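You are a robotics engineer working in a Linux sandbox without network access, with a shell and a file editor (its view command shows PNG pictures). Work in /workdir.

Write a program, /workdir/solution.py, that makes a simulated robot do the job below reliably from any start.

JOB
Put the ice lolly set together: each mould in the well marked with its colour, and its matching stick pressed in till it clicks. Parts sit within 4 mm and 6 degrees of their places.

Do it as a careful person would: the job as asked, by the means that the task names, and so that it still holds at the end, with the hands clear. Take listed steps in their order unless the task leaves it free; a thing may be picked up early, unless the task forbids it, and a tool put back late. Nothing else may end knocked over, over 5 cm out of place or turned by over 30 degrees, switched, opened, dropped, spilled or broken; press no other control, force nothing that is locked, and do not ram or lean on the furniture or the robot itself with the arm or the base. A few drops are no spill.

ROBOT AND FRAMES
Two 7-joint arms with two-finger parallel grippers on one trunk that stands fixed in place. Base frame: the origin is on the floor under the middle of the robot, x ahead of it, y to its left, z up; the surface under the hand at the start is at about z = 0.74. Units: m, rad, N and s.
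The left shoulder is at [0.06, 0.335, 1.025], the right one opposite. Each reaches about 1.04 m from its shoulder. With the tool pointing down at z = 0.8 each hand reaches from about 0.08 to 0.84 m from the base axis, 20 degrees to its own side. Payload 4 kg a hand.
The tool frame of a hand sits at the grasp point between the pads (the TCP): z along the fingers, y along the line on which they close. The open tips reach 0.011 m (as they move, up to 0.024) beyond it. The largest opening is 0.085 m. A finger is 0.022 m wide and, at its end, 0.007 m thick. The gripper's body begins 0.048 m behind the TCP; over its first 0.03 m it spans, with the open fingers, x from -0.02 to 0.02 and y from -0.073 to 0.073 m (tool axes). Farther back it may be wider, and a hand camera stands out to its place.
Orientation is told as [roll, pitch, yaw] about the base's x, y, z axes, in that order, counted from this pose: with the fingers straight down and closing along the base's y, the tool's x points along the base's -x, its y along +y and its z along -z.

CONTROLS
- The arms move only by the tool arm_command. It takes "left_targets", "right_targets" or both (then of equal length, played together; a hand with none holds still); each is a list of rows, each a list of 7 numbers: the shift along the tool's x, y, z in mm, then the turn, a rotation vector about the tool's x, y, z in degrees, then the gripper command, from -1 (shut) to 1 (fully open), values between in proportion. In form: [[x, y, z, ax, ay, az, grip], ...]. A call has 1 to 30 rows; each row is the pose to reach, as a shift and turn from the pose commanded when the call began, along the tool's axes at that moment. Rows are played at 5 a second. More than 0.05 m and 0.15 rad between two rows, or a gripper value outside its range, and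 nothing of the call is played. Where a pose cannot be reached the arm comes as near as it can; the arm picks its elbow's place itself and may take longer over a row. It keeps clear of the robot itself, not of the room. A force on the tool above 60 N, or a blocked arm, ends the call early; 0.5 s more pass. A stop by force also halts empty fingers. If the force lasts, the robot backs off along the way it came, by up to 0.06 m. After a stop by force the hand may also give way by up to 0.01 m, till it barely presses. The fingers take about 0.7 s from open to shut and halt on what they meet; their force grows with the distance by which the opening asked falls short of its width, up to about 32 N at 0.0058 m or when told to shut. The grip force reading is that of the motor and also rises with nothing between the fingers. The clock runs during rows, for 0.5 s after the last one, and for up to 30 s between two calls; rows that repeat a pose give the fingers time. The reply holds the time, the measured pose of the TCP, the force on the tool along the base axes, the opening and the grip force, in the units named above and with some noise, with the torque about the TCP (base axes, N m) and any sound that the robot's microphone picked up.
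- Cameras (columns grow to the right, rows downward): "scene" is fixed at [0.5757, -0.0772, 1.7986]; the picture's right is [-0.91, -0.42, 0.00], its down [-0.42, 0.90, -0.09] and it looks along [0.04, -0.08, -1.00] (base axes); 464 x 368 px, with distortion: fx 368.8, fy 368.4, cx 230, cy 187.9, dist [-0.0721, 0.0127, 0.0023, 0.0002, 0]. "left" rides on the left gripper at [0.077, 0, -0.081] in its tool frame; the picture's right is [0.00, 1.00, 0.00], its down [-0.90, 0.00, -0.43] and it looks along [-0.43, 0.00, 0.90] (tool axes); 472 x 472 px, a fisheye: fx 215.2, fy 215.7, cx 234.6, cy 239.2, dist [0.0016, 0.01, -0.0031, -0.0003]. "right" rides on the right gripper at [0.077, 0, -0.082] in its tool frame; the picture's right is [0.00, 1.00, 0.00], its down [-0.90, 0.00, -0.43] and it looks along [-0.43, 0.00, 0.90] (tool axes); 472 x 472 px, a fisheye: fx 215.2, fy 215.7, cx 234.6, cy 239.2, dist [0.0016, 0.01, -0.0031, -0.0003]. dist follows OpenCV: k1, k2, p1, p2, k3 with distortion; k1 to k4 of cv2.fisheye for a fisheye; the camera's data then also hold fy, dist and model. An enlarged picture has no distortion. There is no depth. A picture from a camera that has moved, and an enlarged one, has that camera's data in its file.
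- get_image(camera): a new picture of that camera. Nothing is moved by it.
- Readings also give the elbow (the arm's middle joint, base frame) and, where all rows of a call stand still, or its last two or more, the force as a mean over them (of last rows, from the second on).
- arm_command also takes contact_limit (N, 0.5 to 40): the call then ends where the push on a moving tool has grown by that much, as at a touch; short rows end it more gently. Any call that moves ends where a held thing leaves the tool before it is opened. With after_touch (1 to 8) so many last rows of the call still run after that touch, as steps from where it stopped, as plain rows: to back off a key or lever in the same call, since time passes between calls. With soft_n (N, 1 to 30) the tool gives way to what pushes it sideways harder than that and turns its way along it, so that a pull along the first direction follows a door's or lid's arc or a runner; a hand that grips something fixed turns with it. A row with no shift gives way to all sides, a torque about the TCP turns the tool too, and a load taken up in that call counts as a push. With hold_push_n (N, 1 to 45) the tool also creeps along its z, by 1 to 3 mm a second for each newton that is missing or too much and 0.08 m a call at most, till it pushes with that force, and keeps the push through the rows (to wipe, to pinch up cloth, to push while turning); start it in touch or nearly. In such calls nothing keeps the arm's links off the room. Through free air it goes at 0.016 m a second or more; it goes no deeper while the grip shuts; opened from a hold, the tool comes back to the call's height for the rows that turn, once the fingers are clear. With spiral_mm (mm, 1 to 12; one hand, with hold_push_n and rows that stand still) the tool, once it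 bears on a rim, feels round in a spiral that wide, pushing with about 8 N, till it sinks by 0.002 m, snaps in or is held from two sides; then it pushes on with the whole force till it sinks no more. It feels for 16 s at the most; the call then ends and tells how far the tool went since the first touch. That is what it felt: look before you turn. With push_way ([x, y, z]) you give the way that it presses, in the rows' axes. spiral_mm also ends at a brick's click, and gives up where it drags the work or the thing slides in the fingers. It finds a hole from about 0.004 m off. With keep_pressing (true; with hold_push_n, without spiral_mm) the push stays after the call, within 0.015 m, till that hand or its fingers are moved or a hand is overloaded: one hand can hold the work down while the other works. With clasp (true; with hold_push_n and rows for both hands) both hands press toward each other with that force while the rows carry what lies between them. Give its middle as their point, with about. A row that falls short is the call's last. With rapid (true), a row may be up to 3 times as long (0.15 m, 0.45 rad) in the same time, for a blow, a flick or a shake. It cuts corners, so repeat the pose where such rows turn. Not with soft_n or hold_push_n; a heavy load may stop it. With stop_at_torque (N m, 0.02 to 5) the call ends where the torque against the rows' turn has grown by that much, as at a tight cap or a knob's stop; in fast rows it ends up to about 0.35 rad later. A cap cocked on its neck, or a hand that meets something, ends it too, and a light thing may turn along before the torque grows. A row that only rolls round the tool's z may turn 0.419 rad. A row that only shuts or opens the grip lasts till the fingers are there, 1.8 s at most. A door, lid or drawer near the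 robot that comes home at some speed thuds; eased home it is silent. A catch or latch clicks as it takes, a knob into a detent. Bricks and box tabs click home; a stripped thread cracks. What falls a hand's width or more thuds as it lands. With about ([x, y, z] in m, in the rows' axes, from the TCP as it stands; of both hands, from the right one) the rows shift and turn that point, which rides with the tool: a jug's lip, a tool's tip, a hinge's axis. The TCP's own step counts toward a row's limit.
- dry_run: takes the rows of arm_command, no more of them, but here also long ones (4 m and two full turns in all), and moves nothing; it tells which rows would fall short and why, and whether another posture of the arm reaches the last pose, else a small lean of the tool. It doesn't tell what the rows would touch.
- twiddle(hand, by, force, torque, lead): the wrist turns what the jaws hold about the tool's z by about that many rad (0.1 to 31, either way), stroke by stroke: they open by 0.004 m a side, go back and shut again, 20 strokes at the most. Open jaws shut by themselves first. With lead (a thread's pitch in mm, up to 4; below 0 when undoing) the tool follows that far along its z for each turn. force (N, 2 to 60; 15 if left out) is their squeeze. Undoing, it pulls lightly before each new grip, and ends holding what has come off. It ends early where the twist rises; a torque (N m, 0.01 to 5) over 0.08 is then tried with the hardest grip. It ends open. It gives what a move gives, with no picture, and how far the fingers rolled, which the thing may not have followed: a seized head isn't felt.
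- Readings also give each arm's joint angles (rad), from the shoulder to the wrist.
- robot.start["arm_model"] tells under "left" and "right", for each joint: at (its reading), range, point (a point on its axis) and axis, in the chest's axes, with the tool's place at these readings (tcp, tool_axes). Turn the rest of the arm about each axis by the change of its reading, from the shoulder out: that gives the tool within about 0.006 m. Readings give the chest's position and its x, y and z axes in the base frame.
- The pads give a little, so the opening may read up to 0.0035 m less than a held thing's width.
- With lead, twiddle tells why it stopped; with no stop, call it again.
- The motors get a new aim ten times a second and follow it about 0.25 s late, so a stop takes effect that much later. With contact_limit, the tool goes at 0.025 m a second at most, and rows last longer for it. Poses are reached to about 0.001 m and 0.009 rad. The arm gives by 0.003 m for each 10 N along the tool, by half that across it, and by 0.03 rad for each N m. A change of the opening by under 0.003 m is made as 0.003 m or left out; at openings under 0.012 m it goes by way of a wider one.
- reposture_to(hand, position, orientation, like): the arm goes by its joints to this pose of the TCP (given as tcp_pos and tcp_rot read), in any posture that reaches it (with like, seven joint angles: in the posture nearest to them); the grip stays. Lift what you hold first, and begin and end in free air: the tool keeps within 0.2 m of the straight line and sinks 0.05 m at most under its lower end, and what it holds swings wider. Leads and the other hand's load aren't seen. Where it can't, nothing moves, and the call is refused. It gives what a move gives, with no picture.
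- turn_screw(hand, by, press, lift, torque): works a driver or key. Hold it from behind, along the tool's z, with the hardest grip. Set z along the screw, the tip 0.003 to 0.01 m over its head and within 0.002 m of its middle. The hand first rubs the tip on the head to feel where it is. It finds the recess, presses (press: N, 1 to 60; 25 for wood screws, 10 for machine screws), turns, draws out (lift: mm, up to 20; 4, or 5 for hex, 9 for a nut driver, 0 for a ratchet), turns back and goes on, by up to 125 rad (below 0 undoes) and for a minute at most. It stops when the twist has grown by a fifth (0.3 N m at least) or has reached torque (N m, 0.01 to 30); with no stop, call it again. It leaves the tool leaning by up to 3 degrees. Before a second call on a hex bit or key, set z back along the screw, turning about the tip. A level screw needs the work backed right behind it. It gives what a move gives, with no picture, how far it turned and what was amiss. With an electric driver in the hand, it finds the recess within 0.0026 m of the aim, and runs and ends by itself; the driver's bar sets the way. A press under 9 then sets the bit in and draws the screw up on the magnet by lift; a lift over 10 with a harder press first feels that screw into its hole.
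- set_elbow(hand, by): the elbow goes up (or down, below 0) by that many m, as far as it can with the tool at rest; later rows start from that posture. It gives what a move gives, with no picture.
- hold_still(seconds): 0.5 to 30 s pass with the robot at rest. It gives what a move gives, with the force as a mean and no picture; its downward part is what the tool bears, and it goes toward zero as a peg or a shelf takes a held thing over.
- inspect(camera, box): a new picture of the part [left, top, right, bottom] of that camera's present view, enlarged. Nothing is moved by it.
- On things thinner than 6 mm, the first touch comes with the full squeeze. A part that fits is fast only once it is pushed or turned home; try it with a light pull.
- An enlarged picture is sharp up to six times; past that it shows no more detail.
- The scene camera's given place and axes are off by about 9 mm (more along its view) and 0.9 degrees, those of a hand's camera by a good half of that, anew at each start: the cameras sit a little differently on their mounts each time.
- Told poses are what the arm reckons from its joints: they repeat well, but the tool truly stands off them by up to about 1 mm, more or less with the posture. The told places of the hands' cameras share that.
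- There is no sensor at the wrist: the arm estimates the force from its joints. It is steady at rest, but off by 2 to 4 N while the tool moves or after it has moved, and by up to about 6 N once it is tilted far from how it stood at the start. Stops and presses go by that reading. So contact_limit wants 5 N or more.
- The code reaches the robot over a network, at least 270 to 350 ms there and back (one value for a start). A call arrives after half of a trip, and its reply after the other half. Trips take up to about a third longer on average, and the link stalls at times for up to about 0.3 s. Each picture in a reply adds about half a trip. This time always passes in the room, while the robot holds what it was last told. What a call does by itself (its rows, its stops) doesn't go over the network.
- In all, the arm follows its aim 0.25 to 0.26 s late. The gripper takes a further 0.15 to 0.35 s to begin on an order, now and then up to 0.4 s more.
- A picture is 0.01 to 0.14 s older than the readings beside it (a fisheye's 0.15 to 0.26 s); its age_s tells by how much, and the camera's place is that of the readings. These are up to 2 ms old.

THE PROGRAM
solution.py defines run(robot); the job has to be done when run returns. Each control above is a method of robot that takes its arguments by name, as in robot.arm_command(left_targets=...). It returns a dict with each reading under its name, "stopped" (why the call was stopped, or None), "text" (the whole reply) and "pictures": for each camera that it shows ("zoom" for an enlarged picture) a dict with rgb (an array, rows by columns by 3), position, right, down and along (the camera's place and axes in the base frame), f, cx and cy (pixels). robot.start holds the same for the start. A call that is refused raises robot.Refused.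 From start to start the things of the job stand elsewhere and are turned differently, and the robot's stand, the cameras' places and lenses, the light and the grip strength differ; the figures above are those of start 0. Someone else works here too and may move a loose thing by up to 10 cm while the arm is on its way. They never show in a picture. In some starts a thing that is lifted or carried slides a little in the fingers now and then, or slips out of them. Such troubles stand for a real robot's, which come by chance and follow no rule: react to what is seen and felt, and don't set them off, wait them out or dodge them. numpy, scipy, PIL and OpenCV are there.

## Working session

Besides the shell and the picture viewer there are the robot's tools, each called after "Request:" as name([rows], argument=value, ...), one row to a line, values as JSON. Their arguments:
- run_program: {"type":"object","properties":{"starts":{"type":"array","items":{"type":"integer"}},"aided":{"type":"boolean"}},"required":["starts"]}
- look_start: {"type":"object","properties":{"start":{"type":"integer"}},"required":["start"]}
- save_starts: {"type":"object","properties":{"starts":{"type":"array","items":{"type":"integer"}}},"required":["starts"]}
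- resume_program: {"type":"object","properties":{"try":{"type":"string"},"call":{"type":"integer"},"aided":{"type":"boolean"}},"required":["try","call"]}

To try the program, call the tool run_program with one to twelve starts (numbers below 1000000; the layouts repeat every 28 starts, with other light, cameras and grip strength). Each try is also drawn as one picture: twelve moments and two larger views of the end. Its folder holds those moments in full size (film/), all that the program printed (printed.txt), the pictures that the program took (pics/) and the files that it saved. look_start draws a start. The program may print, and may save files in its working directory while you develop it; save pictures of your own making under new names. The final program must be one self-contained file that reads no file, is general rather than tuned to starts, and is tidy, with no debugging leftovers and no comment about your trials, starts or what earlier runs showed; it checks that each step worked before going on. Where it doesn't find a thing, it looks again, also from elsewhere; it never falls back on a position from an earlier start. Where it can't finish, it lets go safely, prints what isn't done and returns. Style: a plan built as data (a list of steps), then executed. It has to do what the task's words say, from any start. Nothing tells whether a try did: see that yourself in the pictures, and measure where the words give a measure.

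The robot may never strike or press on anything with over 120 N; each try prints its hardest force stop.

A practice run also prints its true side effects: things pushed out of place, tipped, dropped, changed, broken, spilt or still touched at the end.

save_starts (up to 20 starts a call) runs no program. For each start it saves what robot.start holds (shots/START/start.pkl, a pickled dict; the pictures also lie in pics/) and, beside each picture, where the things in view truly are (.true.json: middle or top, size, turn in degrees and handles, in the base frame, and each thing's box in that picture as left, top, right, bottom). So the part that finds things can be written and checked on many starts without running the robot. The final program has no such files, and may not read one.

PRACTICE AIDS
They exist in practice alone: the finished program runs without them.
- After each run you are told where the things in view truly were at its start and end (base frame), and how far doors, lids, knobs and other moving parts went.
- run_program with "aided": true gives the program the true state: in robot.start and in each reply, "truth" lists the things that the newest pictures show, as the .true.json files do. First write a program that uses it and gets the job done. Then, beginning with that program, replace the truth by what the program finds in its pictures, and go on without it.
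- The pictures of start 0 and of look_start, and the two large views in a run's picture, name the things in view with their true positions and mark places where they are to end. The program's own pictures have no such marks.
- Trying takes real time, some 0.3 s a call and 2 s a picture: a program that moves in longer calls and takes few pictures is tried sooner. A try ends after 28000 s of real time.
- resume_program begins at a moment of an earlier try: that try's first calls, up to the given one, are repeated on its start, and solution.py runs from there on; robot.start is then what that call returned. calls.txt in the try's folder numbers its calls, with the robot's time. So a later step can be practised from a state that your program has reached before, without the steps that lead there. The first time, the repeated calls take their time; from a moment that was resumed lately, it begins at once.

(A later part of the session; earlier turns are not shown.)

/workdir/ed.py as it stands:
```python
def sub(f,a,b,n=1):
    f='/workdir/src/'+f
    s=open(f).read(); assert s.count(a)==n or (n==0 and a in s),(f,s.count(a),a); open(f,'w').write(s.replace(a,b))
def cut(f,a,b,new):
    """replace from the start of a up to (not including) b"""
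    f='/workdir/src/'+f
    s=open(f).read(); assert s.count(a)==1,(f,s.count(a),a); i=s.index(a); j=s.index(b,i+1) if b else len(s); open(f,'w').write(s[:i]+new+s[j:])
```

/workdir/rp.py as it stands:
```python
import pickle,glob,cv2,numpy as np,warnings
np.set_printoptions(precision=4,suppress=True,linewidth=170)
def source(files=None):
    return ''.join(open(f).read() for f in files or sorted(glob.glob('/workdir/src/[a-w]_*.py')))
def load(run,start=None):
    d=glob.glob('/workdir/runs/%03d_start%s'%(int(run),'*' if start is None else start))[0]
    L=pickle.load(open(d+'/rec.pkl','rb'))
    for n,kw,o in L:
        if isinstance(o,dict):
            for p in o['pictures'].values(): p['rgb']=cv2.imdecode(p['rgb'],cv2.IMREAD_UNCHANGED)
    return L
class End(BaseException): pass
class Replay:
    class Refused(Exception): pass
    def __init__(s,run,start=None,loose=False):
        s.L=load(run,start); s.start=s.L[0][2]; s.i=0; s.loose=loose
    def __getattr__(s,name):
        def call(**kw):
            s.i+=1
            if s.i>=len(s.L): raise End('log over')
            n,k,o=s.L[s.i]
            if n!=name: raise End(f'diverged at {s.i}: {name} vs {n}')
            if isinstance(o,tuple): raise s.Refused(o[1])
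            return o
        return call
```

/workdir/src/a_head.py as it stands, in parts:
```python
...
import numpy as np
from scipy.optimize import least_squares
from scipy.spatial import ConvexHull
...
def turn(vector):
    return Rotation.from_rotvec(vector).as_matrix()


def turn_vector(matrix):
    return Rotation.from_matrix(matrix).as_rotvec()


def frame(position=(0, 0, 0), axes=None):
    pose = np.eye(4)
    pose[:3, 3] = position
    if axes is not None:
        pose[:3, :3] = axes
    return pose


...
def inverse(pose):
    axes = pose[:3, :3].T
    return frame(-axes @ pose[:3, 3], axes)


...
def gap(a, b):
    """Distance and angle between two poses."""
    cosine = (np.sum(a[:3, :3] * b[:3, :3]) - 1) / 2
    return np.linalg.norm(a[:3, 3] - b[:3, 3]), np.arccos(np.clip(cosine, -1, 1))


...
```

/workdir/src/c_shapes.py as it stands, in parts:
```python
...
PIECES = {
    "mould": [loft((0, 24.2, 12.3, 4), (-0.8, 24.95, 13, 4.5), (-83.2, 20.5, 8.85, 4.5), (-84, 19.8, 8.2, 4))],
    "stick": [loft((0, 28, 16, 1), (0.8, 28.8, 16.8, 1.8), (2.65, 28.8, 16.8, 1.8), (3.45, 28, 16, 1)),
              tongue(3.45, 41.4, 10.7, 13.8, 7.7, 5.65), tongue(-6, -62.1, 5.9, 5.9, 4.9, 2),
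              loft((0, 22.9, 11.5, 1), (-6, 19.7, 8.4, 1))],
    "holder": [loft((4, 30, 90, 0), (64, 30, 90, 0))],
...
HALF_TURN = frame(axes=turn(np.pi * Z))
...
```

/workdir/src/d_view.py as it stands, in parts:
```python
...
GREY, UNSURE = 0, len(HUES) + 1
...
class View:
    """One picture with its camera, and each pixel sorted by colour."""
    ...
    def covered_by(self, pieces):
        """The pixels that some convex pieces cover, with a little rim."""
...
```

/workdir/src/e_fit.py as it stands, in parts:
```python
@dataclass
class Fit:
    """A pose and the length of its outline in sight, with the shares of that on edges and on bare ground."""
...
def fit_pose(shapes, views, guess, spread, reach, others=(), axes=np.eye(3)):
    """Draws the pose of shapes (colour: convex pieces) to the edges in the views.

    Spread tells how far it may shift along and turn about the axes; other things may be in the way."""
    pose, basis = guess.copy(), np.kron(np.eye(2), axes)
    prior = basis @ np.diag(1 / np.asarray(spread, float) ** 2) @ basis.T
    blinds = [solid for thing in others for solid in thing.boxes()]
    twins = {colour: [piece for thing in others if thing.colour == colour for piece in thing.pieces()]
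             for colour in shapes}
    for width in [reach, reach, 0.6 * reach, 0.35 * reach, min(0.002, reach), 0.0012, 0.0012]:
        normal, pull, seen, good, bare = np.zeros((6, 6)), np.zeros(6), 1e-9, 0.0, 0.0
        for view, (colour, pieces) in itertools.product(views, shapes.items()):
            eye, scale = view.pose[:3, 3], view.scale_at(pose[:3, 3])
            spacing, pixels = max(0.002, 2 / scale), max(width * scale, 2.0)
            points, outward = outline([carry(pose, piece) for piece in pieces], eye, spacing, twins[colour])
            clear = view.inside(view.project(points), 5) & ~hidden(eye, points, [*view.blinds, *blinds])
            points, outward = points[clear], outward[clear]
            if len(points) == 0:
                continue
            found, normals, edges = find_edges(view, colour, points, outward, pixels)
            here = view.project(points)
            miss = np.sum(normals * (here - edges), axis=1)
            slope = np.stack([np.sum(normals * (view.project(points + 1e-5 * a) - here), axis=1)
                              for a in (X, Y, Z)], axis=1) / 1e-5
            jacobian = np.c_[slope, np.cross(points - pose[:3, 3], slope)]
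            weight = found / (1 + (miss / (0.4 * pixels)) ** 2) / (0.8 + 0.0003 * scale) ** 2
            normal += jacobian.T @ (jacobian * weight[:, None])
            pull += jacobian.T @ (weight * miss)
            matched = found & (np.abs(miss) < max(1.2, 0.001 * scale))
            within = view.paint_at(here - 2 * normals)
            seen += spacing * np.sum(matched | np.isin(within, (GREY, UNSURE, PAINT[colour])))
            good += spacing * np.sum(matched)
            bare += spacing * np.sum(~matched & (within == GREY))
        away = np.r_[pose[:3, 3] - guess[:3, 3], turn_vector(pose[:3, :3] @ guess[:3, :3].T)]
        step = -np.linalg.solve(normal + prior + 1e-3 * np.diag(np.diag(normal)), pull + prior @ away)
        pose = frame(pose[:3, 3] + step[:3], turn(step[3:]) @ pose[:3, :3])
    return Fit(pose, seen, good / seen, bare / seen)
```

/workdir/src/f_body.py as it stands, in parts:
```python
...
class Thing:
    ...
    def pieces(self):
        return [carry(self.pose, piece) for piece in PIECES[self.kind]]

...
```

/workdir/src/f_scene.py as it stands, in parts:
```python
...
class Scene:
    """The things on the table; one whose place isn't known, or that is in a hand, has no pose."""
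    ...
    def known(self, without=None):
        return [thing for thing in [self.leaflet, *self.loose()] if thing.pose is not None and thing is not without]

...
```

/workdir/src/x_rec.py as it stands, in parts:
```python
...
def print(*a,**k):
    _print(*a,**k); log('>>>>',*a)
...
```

```bash
cd /workdir && cat > ev.py <<'EOF'
import os; os.environ['OPENBLAS_NUM_THREADS']='1'
from rp import *
exec(source())
import collections,sys
def cases(kind,pat='*'):
    for f in sorted(glob.glob('v/set/%s.pkl'%pat)):
        for c in pickle.load(open(f,'rb')):
            if c['case']==kind: yield c
def view_of(c):
    p=dict(c['pic']); p['rgb']=cv2.imdecode(p['rgb'],cv2.IMREAD_UNCHANGED); v=View(p,c['hand'],c['tint'],c['mount']); v.blinds=c['blinds']
    if c['case']!='load' and c['held']: v.paint[v.covered_by(Thing(*c['held']).pieces())]=UNSURE
    return v
def true_pose(c,kind=None,colour=None,like=None):
    kind=kind or c['thing'][0]; colour=colour or c['thing'][1]
    for t in c['truth'] or []:
        if t['name']==(f'{colour} lolly {kind}' if kind!='stand' else 'lolly stand'):
            R=turn(np.radians(t['yaw'])*Z)@turn(np.radians(t['tilt'])*X); P=frame(np.array(t['centre'])+R@[0,0,{'mould':.0425,'stick':.010,'stand':-.02}[kind]],R)
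            if like is not None and t['tilt']>0 and gap(P,like)[1]>gap(P@HALF_TURN,like)[1]: P=P@HALF_TURN
            elif like is not None and gap(P,like)[1]>2: P=P@HALF_TURN
            return P,t['tilt']
    return None,None
def err(P,T): return np.r_[(P[:3,3]-T[:3,3])*1000,abs(np.degrees(np.arccos(np.clip(P[2,2],-1,1))-np.arccos(np.clip(T[2,2],-1,1))))]
def gname(g,w): return '%.0f/%.0f'%(w*1000,np.degrees(np.arccos(-g[2,2]))*np.sign(g[2,0]+1e-9))
def scene_of(c):
    s=Scene(); s.well_colours=c['cols']; s.sure=True; hs=iter(s.holders)
    for k,col,p,se in c['things']:
        t=s.stand if k=='stand' else s.leaflet if k=='leaflet' else next(hs) if k=='holder' else s.parts[k,col]
        t.pose,t.seated=p,se
    return s
if __name__=='__main__':
  S=collections.defaultdict(list)
  for c in cases('load'):
    T,_=true_pose(c,like=c['thing'][2])
    if T is None or (c['run']=='012_start3' and 240<c['call']<560): continue
    e0=err(c['tool']@inverse(c['grasp0']),T); e1=err(c['after'],T)
    S[c['thing'][0],gname(c['grasp0'],c['gwidth'])].append((np.linalg.norm(e0[:3]),e0[3],np.linalg.norm(e1[:3]),e1[3]))
    if np.linalg.norm(e0[:3])>3.2 or e0[3]>3: print(c['run'],c['call'],c['thing'][:2],gname(c['grasp0'],c['gwidth']),e0.round(1),e1.round(1))
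  for k,v in sorted(S.items()): v=np.array(v); print(k,len(v),'mean',v.mean(0).round(1),'max',v.max(0).round(1))
EOF
python3 ev.py | cut -c1-140
```

```text
012_start3 811 ('mould', 'green') 50/-48 [0.3 5.5 0.1 0.4] [1.2 6.4 0.1 0.4]
012_start3 817 ('mould', 'green') 50/-48 [-0.2  7.9  0.1  0.6] [0.6 8.6 0.2 0.2]
014_start11 198 ('mould', 'yellow') 26/-25 [-2.2  1.2 -7.5  1.1] [-0.9  0.7 -0.1  0.4]
014_start11 205 ('mould', 'yellow') 26/-25 [  2.5  -0.4 -10.4   0.7] [-0.7  0.2  0.2  0.3]
014_start11 208 ('mould', 'yellow') 26/-25 [ 3.4  0.9 -9.9  0.1] [0.2 1.5 0.4 0.1]
014_start11 260 ('mould', 'red') 26/-25 [ 0.1 -0.7 -4.   0.8] [-0.4 -0.4 -0.1  0.5]
014_start11 263 ('mould', 'red') 26/-25 [ 0.3 -0.2 -3.7  0.6] [0.2 0.4 0.5 0.7]
014_start4 521 ('stick', 'green') 12/18 [-1.6  1.9  3.9  6.6] [-1.8  2.5  1.2  2.3]
014_start4 526 ('stick', 'green') 12/18 [1.5 0.7 2.8 2.4] [1.2 0.9 0.4 1.8]
014_start4 546 ('stick', 'green') 12/18 [0.9 1.7 3.8 1.2] [0.5 1.6 0.6 2.1]
014_start4 566 ('stick', 'green') 12/18 [0.8 2.3 3.2 0.5] [0.6 2.5 1.  1.4]
014_start4 586 ('stick', 'green') 12/18 [1.  2.  3.5 0.3] [0.7 2.1 1.1 1.6]
014_start4 592 ('stick', 'green') 12/18 [1.2 1.4 3.2 2.9] [0.9 1.1 0.8 0.1]
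014_start4 610 ('stick', 'green') 12/18 [0.6 1.8 3.6 1.3] [0.5 1.8 1.2 0.8]
014_start4 647 ('stick', 'green') 12/18 [1.3 2.3 3.5 0.7] [1.  2.  0.9 1. ]
014_start4 653 ('stick', 'green') 12/18 [0.9 1.4 2.8 1.2] [0.7 1.5 0.2 1.8]
014_start4 672 ('stick', 'green') 12/18 [1.4 2.  2.9 1.6] [1.2 2.  0.3 0.5]
014_start4 692 ('stick', 'green') 12/18 [1.  1.5 3.2 2. ] [0.6 1.5 0.4 0. ]
014_start4 711 ('stick', 'green') 12/18 [0.9 2.  3.3 1.4] [0.6 1.8 1.  1.4]
014_start4 717 ('stick', 'green') 12/18 [0.7 2.3 3.7 0. ] [0.7 2.  1.1 1.6]
014_start4 738 ('stick', 'green') 12/18 [0.8 1.7 3.4 1. ] [0.7 1.2 1.  0.8]
014_start4 758 ('stick', 'green') 12/18 [1.2 2.  3.  1.1] [1.1 1.7 0.6 1.1]
014_start4 779 ('stick', 'green') 12/18 [1.  2.  3.3 1.3] [0.7 2.  1.  0.6]
014_start4 798 ('stick', 'green') 12/18 [0.7 2.5 3.7 0.9] [0.5 2.5 0.9 0.9]
014_start4 818 ('stick', 'green') 12/18 [0.8 2.5 3.6 0.5] [0.5 2.6 1.  1.1]
014_start4 838 ('stick', 'green') 12/18 [1.1 2.5 3.1 0.6] [0.9 2.5 0.5 1.4]
014_start4 858 ('stick', 'green') 12/18 [1.5 2.5 2.9 0.3] [1.3 2.8 0.8 1.7]
014_start4 864 ('stick', 'green') 12/18 [1.5 1.8 3.3 2.1] [1.  1.8 0.7 0.3]
014_start4 882 ('stick', 'green') 12/18 [1.1 2.1 3.7 1.8] [0.8 2.  1.2 0. ]
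014_start4 899 ('stick', 'green') 12/18 [1.1 1.8 2.9 1.9] [1.  1.7 0.6 0.9]
014_start4 916 ('stick', 'green') 12/18 [0.7 2.3 3.2 1.4] [0.7 1.8 0.4 0.3]
014_start4 922 ('stick', 'green') 12/18 [0.5 1.6 3.  2.1] [0.4 1.5 0.2 1.4]
014_start4 941 ('stick', 'green') 12/18 [0.6 1.9 3.1 1.6] [0.5 1.8 0.4 0.7]
014_start4 960 ('stick', 'green') 12/18 [1.2 1.8 2.8 1.6] [1.1 1.9 0.2 0.9]
014_start4 981 ('stick', 'green') 12/18 [0.7 2.3 3.1 1.6] [0.5 2.1 0.6 1.3]
014_start4 987 ('stick', 'green') 12/18 [0.9 1.4 3.3 0.4] [0.9 1.4 0.8 1.5]
014_start7 309 ('stick', 'purple') 28/-50 [2.5 0.8 2.4 0.6] [0.2 0.6 1.3 0.3]
014_start7 714 ('stick', 'orange') 28/-50 [-0.2  0.6  2.   3.1] [-0.2  0.7  0.6  0.1]
('mould', '26/-25') 138 mean [1.7 0.7 1.2 0.5] max [10.7  1.8  2.8  1.1]
('mould', '26/-36') 9 mean [1.4 0.5 1.3 0.5] max [2.3 1.2 1.8 0.8]
('mould', '50/-25') 12 mean [1.3 0.5 1.3 0.7] max [2.3 1.  2.3 1.3]
('mould', '50/-36') 3 mean [2.  0.2 1.2 0.7] max [3.  0.3 1.5 1.3]
('mould', '50/-48') 8 mean [2.2 0.3 3.3 1.5] max [7.9 0.6 8.6 5.4]
('stick', '12/-106') 3 mean [ 2.   1.2 32.2 38.4] max [ 2.6  2.9 34.8 40.6]
('stick', '12/-132') 1 mean [1.9 0.7 1.9 0.7] max [1.9 0.7 1.9 0.7]
('stick', '12/-150') 4 mean [0.9 0.2 1.1 1.6] max [1.5 0.3 1.2 1.8]
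('stick', '12/-30') 15 mean [1.2 0.2 1.  0.6] max [1.9 0.5 2.8 2.4]
('stick', '12/106') 2 mean [2.  0.7 1.9 0.2] max [2.5 0.8 1.9 0.3]
('stick', '12/130') 2 mean [3.  1.2 1.1 0.1] max [3.2 1.2 1.2 0.1]
('stick', '12/18') 29 mean [3.9 1.5 2.2 1.1] max [4.6 6.6 3.3 2.3]
('stick', '28/-106') 10 mean [1.4 0.4 1.2 0.2] max [2.4 0.8 1.8 0.4]
('stick', '28/-122') 16 mean [1.3 0.2 1.2 0.2] max [2.1 0.6 1.8 0.5]
('stick', '28/-30') 3 mean [1.5 0.9 1.  0.8] max [1.6 1.2 1.5 1.4]
('stick', '28/-44') 6 mean [1.2 0.5 1.  0.3] max [1.6 1.1 1.9 0.6]
('stick', '28/-50') 102 mean [1.5 0.5 1.2 0.3] max [3.5 3.1 2.3 7.1]
('stick', '28/-58') 18 mean [1.7 0.4 1.1 0.3] max [2.5 1.1 1.7 0.7]
('stick', '28/-66') 11 mean [1.1 0.8 1.1 0.4] max [1.9 1.7 1.5 0.6]
('stick', '28/-75') 6 mean [1.1 0.6 1.5 0.3] max [1.7 1.  2.  0.6]
('stick', '28/106') 20 mean [1.4 0.3 1.3 1.6] max [2.1 0.8 2.4 4.1]
('stick', '28/122') 4 mean [ 1.5  0.4  2.4 12.1] max [ 2.1  0.7  3.3 17.1]
('stick', '28/75') 3 mean [2.3 0.4 2.1 0.4] max [2.7 0.8 3.3 0.7]
```

```bash
cd /workdir && python3 - <<'EOF'
from ed import *
sub('e_fit.py','''    Spread tells how far it may shift along and turn about the axes; other things may be in the way."""
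    pose, basis = guess.copy(), np.kron(np.eye(2), axes)
    prior = basis @ np.diag(1 / np.asarray(spread, float) ** 2) @ basis.T
''','''    Spread tells how far it may shift along and turn about the axes; other things may be in the way.
    The whole outline may look a little swollen or shrunk, which is the seventh unknown."""
    pose, swell, basis = guess.copy(), 0.0, block_diag(axes, axes, 1)
    prior = basis @ np.diag(1 / np.r_[spread, SWELL] ** 2) @ basis.T
''')
sub('e_fit.py','np.zeros((6, 6)), np.zeros(6), 1e-9','np.zeros((7, 7)), np.zeros(7), 1e-9')
sub('e_fit.py','''            miss = np.sum(normals * (here - edges), axis=1)
''','''            miss = np.sum(normals * (here - edges), axis=1) + swell * scale
''')
sub('e_fit.py','''np.cross(points - pose[:3, 3], slope)]
            weight = found / (1 + (miss / (0.4 * pixels)) ** 2) / (0.8 + 0.0003 * scale) ** 2
''','''np.cross(points - pose[:3, 3], slope), np.full(len(points), scale)]
            weight = found / (1 + (miss / (0.4 * pixels)) ** 2) / (0.8 + 0.0003 * scale) ** 2 * spacing / STRETCH
''')
sub('e_fit.py','turn_vector(pose[:3, :3] @ guess[:3, :3].T)]','turn_vector(pose[:3, :3] @ guess[:3, :3].T), swell]')
sub('e_fit.py','''        pose = frame(pose[:3, 3] + step[:3], turn(step[3:]) @ pose[:3, :3])''','''        pose, swell = frame(pose[:3, 3] + step[:3], turn(step[3:6]) @ pose[:3, :3]), swell + step[6]''')
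sub('e_fit.py','@dataclass\nclass Fit:','SWELL = 0.0003\nSTRETCH = 0.008\n\n\n@dataclass\nclass Fit:')
sub('a_head.py','from scipy.optimize','from scipy.linalg import block_diag\nfrom scipy.optimize')
EOF
cat > ev2.py <<'EOF'
from ev import *
import ev
from multiprocessing import Pool
C=[c for c in cases('load') if not (c['run']=='012_start3' and c['call']>240) and not (c['run']=='014_start4' and c['call']>550)]
def one(i):
    c=C[i]; k,col=c['thing'][:2]; g=c['tool']@inverse(c['grasp0']); T,_=true_pose(c,like=g)
    if T is None: return None
    v=view_of(c); oth=[t for t in scene_of(c).known() if t.colour==col]; out=[]
    for sp,reach in (((.0012,.0012,.0012,.015,.015,.015),.004),((.005,.002,.005,.03,.06,.03),.007)):
        f=fit_pose({col:PIECES[k]},[v],g,sp,reach,oth,c['tool'][:3,:3]); e=err(f.pose,T); out+=[f.seen,f.agree,np.linalg.norm(e[:3]),e[3]]
    e=err(g,T)
    return (c['run'],c['call'],k,gname(c['grasp0'],c['gwidth']),np.r_[np.linalg.norm(e[:3]),e[3],out])
if __name__=='__main__':
    R=[r for r in Pool(2).map(one,range(len(C))) if r]; S=collections.defaultdict(list)
    np.set_printoptions(precision=2)
    for r in R:
        S[r[2:4]].append(r[4])
        if r[4][3]<0.72 or r[4][4]>2.8 or r[4][5]>2: print(*r)
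    for k,v in sorted(S.items()): v=np.array(v); print(k,len(v),v.mean(0)[[0,1,4,5,8,9]],'max',v.max(0)[[4,5,8,9]])
EOF
time python3 ev2.py
```

```text
014_start11 198 mould 26/-25 [7.89 1.06 0.18 0.77 7.32 0.17 0.18 0.97 1.42 0.59]
014_start11 205 mould 26/-25 [10.72  0.72  0.18  0.77  9.54  0.54  0.19  0.99  0.34  0.03]
014_start11 208 mould 26/-25 [10.48  0.12  0.19  0.78  9.7   0.83  0.19  1.    1.78  0.05]
014_start2 197 mould 26/-36 [1.82 0.6  0.2  0.69 1.28 0.96 0.2  0.72 1.09 0.73]
014_start4 521 stick 12/18 [4.62 6.63 0.09 0.91 4.31 6.5  0.11 0.98 3.21 2.4 ]
014_start4 526 stick 12/18 [3.26 2.41 0.08 0.97 2.82 2.25 0.1  0.98 1.85 1.75]
014_start4 546 stick 12/18 [4.24 1.16 0.08 0.95 3.57 1.   0.11 1.   2.2  1.8 ]
014_start5 517 stick 12/-106 [2.63 2.89 0.08 0.69 2.61 2.36 0.08 0.88 1.34 0.31]
014_start5 555 stick 28/-75 [1.45 0.62 0.31 0.71 2.08 0.27 0.3  0.7  2.25 0.07]
014_start5 558 stick 28/-75 [0.97 0.1  0.31 0.71 1.49 0.63 0.3  0.7  1.62 0.28]
014_start7 107 mould 26/-25 [3.18 1.01 0.19 0.93 2.93 1.07 0.19 0.93 2.46 0.8 ]
014_start7 134 mould 26/-25 [3.19 0.88 0.18 0.96 3.03 0.89 0.18 0.96 2.5  0.68]
014_start7 703 stick 28/-50 [1.59 0.09 0.31 0.61 1.34 0.21 0.31 0.63 1.28 0.31]
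('mould', '26/-25') 138 [1.7  0.65 1.58 0.59 1.26 0.52] max [9.7  1.66 2.78 1.11]
('mould', '26/-36') 9 [1.38 0.52 1.26 0.74 1.23 0.67] max [1.82 1.   1.77 0.91]
('mould', '50/-25') 12 [1.26 0.5  1.41 0.44 1.28 0.53] max [1.98 0.89 2.   0.86]
('mould', '50/-36') 3 [2.   0.23 1.6  0.27 0.83 0.54] max [2.37 0.45 1.14 0.76]
('stick', '12/-106') 3 [2.04 1.24 1.83 0.94 1.44 0.23] max [2.61 2.36 1.89 0.37]
('stick', '12/-132') 1 [1.9  0.73 2.15 0.64 3.6  0.71] max [2.15 0.64 3.6  0.71]
('stick', '12/-150') 4 [0.85 0.17 0.87 0.18 1.01 0.45] max [1.22 0.37 1.09 0.54]
('stick', '12/-30') 12 [1.14 0.22 0.77 0.26 0.85 0.43] max [1.29 0.65 1.95 0.89]
('stick', '12/106') 2 [1.98 0.66 1.75 0.4  1.82 0.24] max [1.86 0.53 1.85 0.41]
('stick', '12/130') 2 [3.   1.21 1.15 0.35 1.13 0.01] max [1.28 0.38 1.23 0.01]
('stick', '12/18') 3 [4.04 3.4  3.57 3.25 2.42 1.98] max [4.31 6.5  3.21 2.4 ]
('stick', '28/-106') 10 [1.41 0.41 1.17 0.21 1.29 0.16] max [1.9  0.44 2.01 0.32]
('stick', '28/-122') 14 [1.27 0.2  1.12 0.17 1.08 0.17] max [1.67 0.51 1.69 0.4 ]
('stick', '28/-30') 3 [1.53 0.95 1.07 0.47 1.06 0.67] max [1.4  0.81 1.42 0.88]
('stick', '28/-44') 3 [1.39 0.39 0.68 0.41 0.51 0.41] max [0.89 0.58 0.75 0.58]
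('stick', '28/-50') 99 [1.49 0.56 1.13 0.3  1.17 0.24] max [2.36 1.77 2.36 0.84]
('stick', '28/-58') 15 [1.57 0.33 1.17 0.26 1.23 0.34] max [1.86 0.64 1.9  0.68]
('stick', '28/-66') 8 [0.92 0.67 0.84 0.3  0.87 0.33] max [1.4  0.48 1.38 0.48]
('stick', '28/-75') 6 [1.1  0.6  1.39 0.5  1.61 0.26] max [2.08 0.68 2.25 0.54]
('stick', '28/106') 18 [1.39 0.28 1.27 0.22 1.28 1.18] max [2.29 0.57 2.29 2.64]
('stick', '28/122') 4 [1.52 0.36 1.27 0.27 1.01 0.07] max [1.65 0.54 1.61 0.22]
('stick', '28/75') 3 [2.3  0.39 1.79 0.28 1.86 0.29] max [2.54 0.4  2.81 0.38]
real	0m10.302s
user	0m17.666s
sys	0m1.689s
```

```bash
cd /workdir && wc -l src/*.py && cat build.sh
```

```text
  104 src/a_head.py
   82 src/b_kin.py
  131 src/c_shapes.py
  197 src/d_view.py
   59 src/e_fit.py
  116 src/e_pattern.py
  118 src/e_search.py
  160 src/f_body.py
  120 src/f_scene.py
  150 src/g_pilot.py
  178 src/h_grips.py
  383 src/j_job.py
   53 src/x_dev.py
   42 src/x_rec.py
 1893 total
#!/bin/bash
# build.sh          -> final solution ;  build.sh dev [extra files] -> with recorder
cd /workdir
if [ "$1" = dev ]; then shift; cat src/[a-w]_*.py "$@" src/x_rec.py > solution.py; else cat src/[a-w]_*.py | grep -v "#DEV" > solution.py; fi
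python3 -m py_compile solution.py && wc -l solution.py
```

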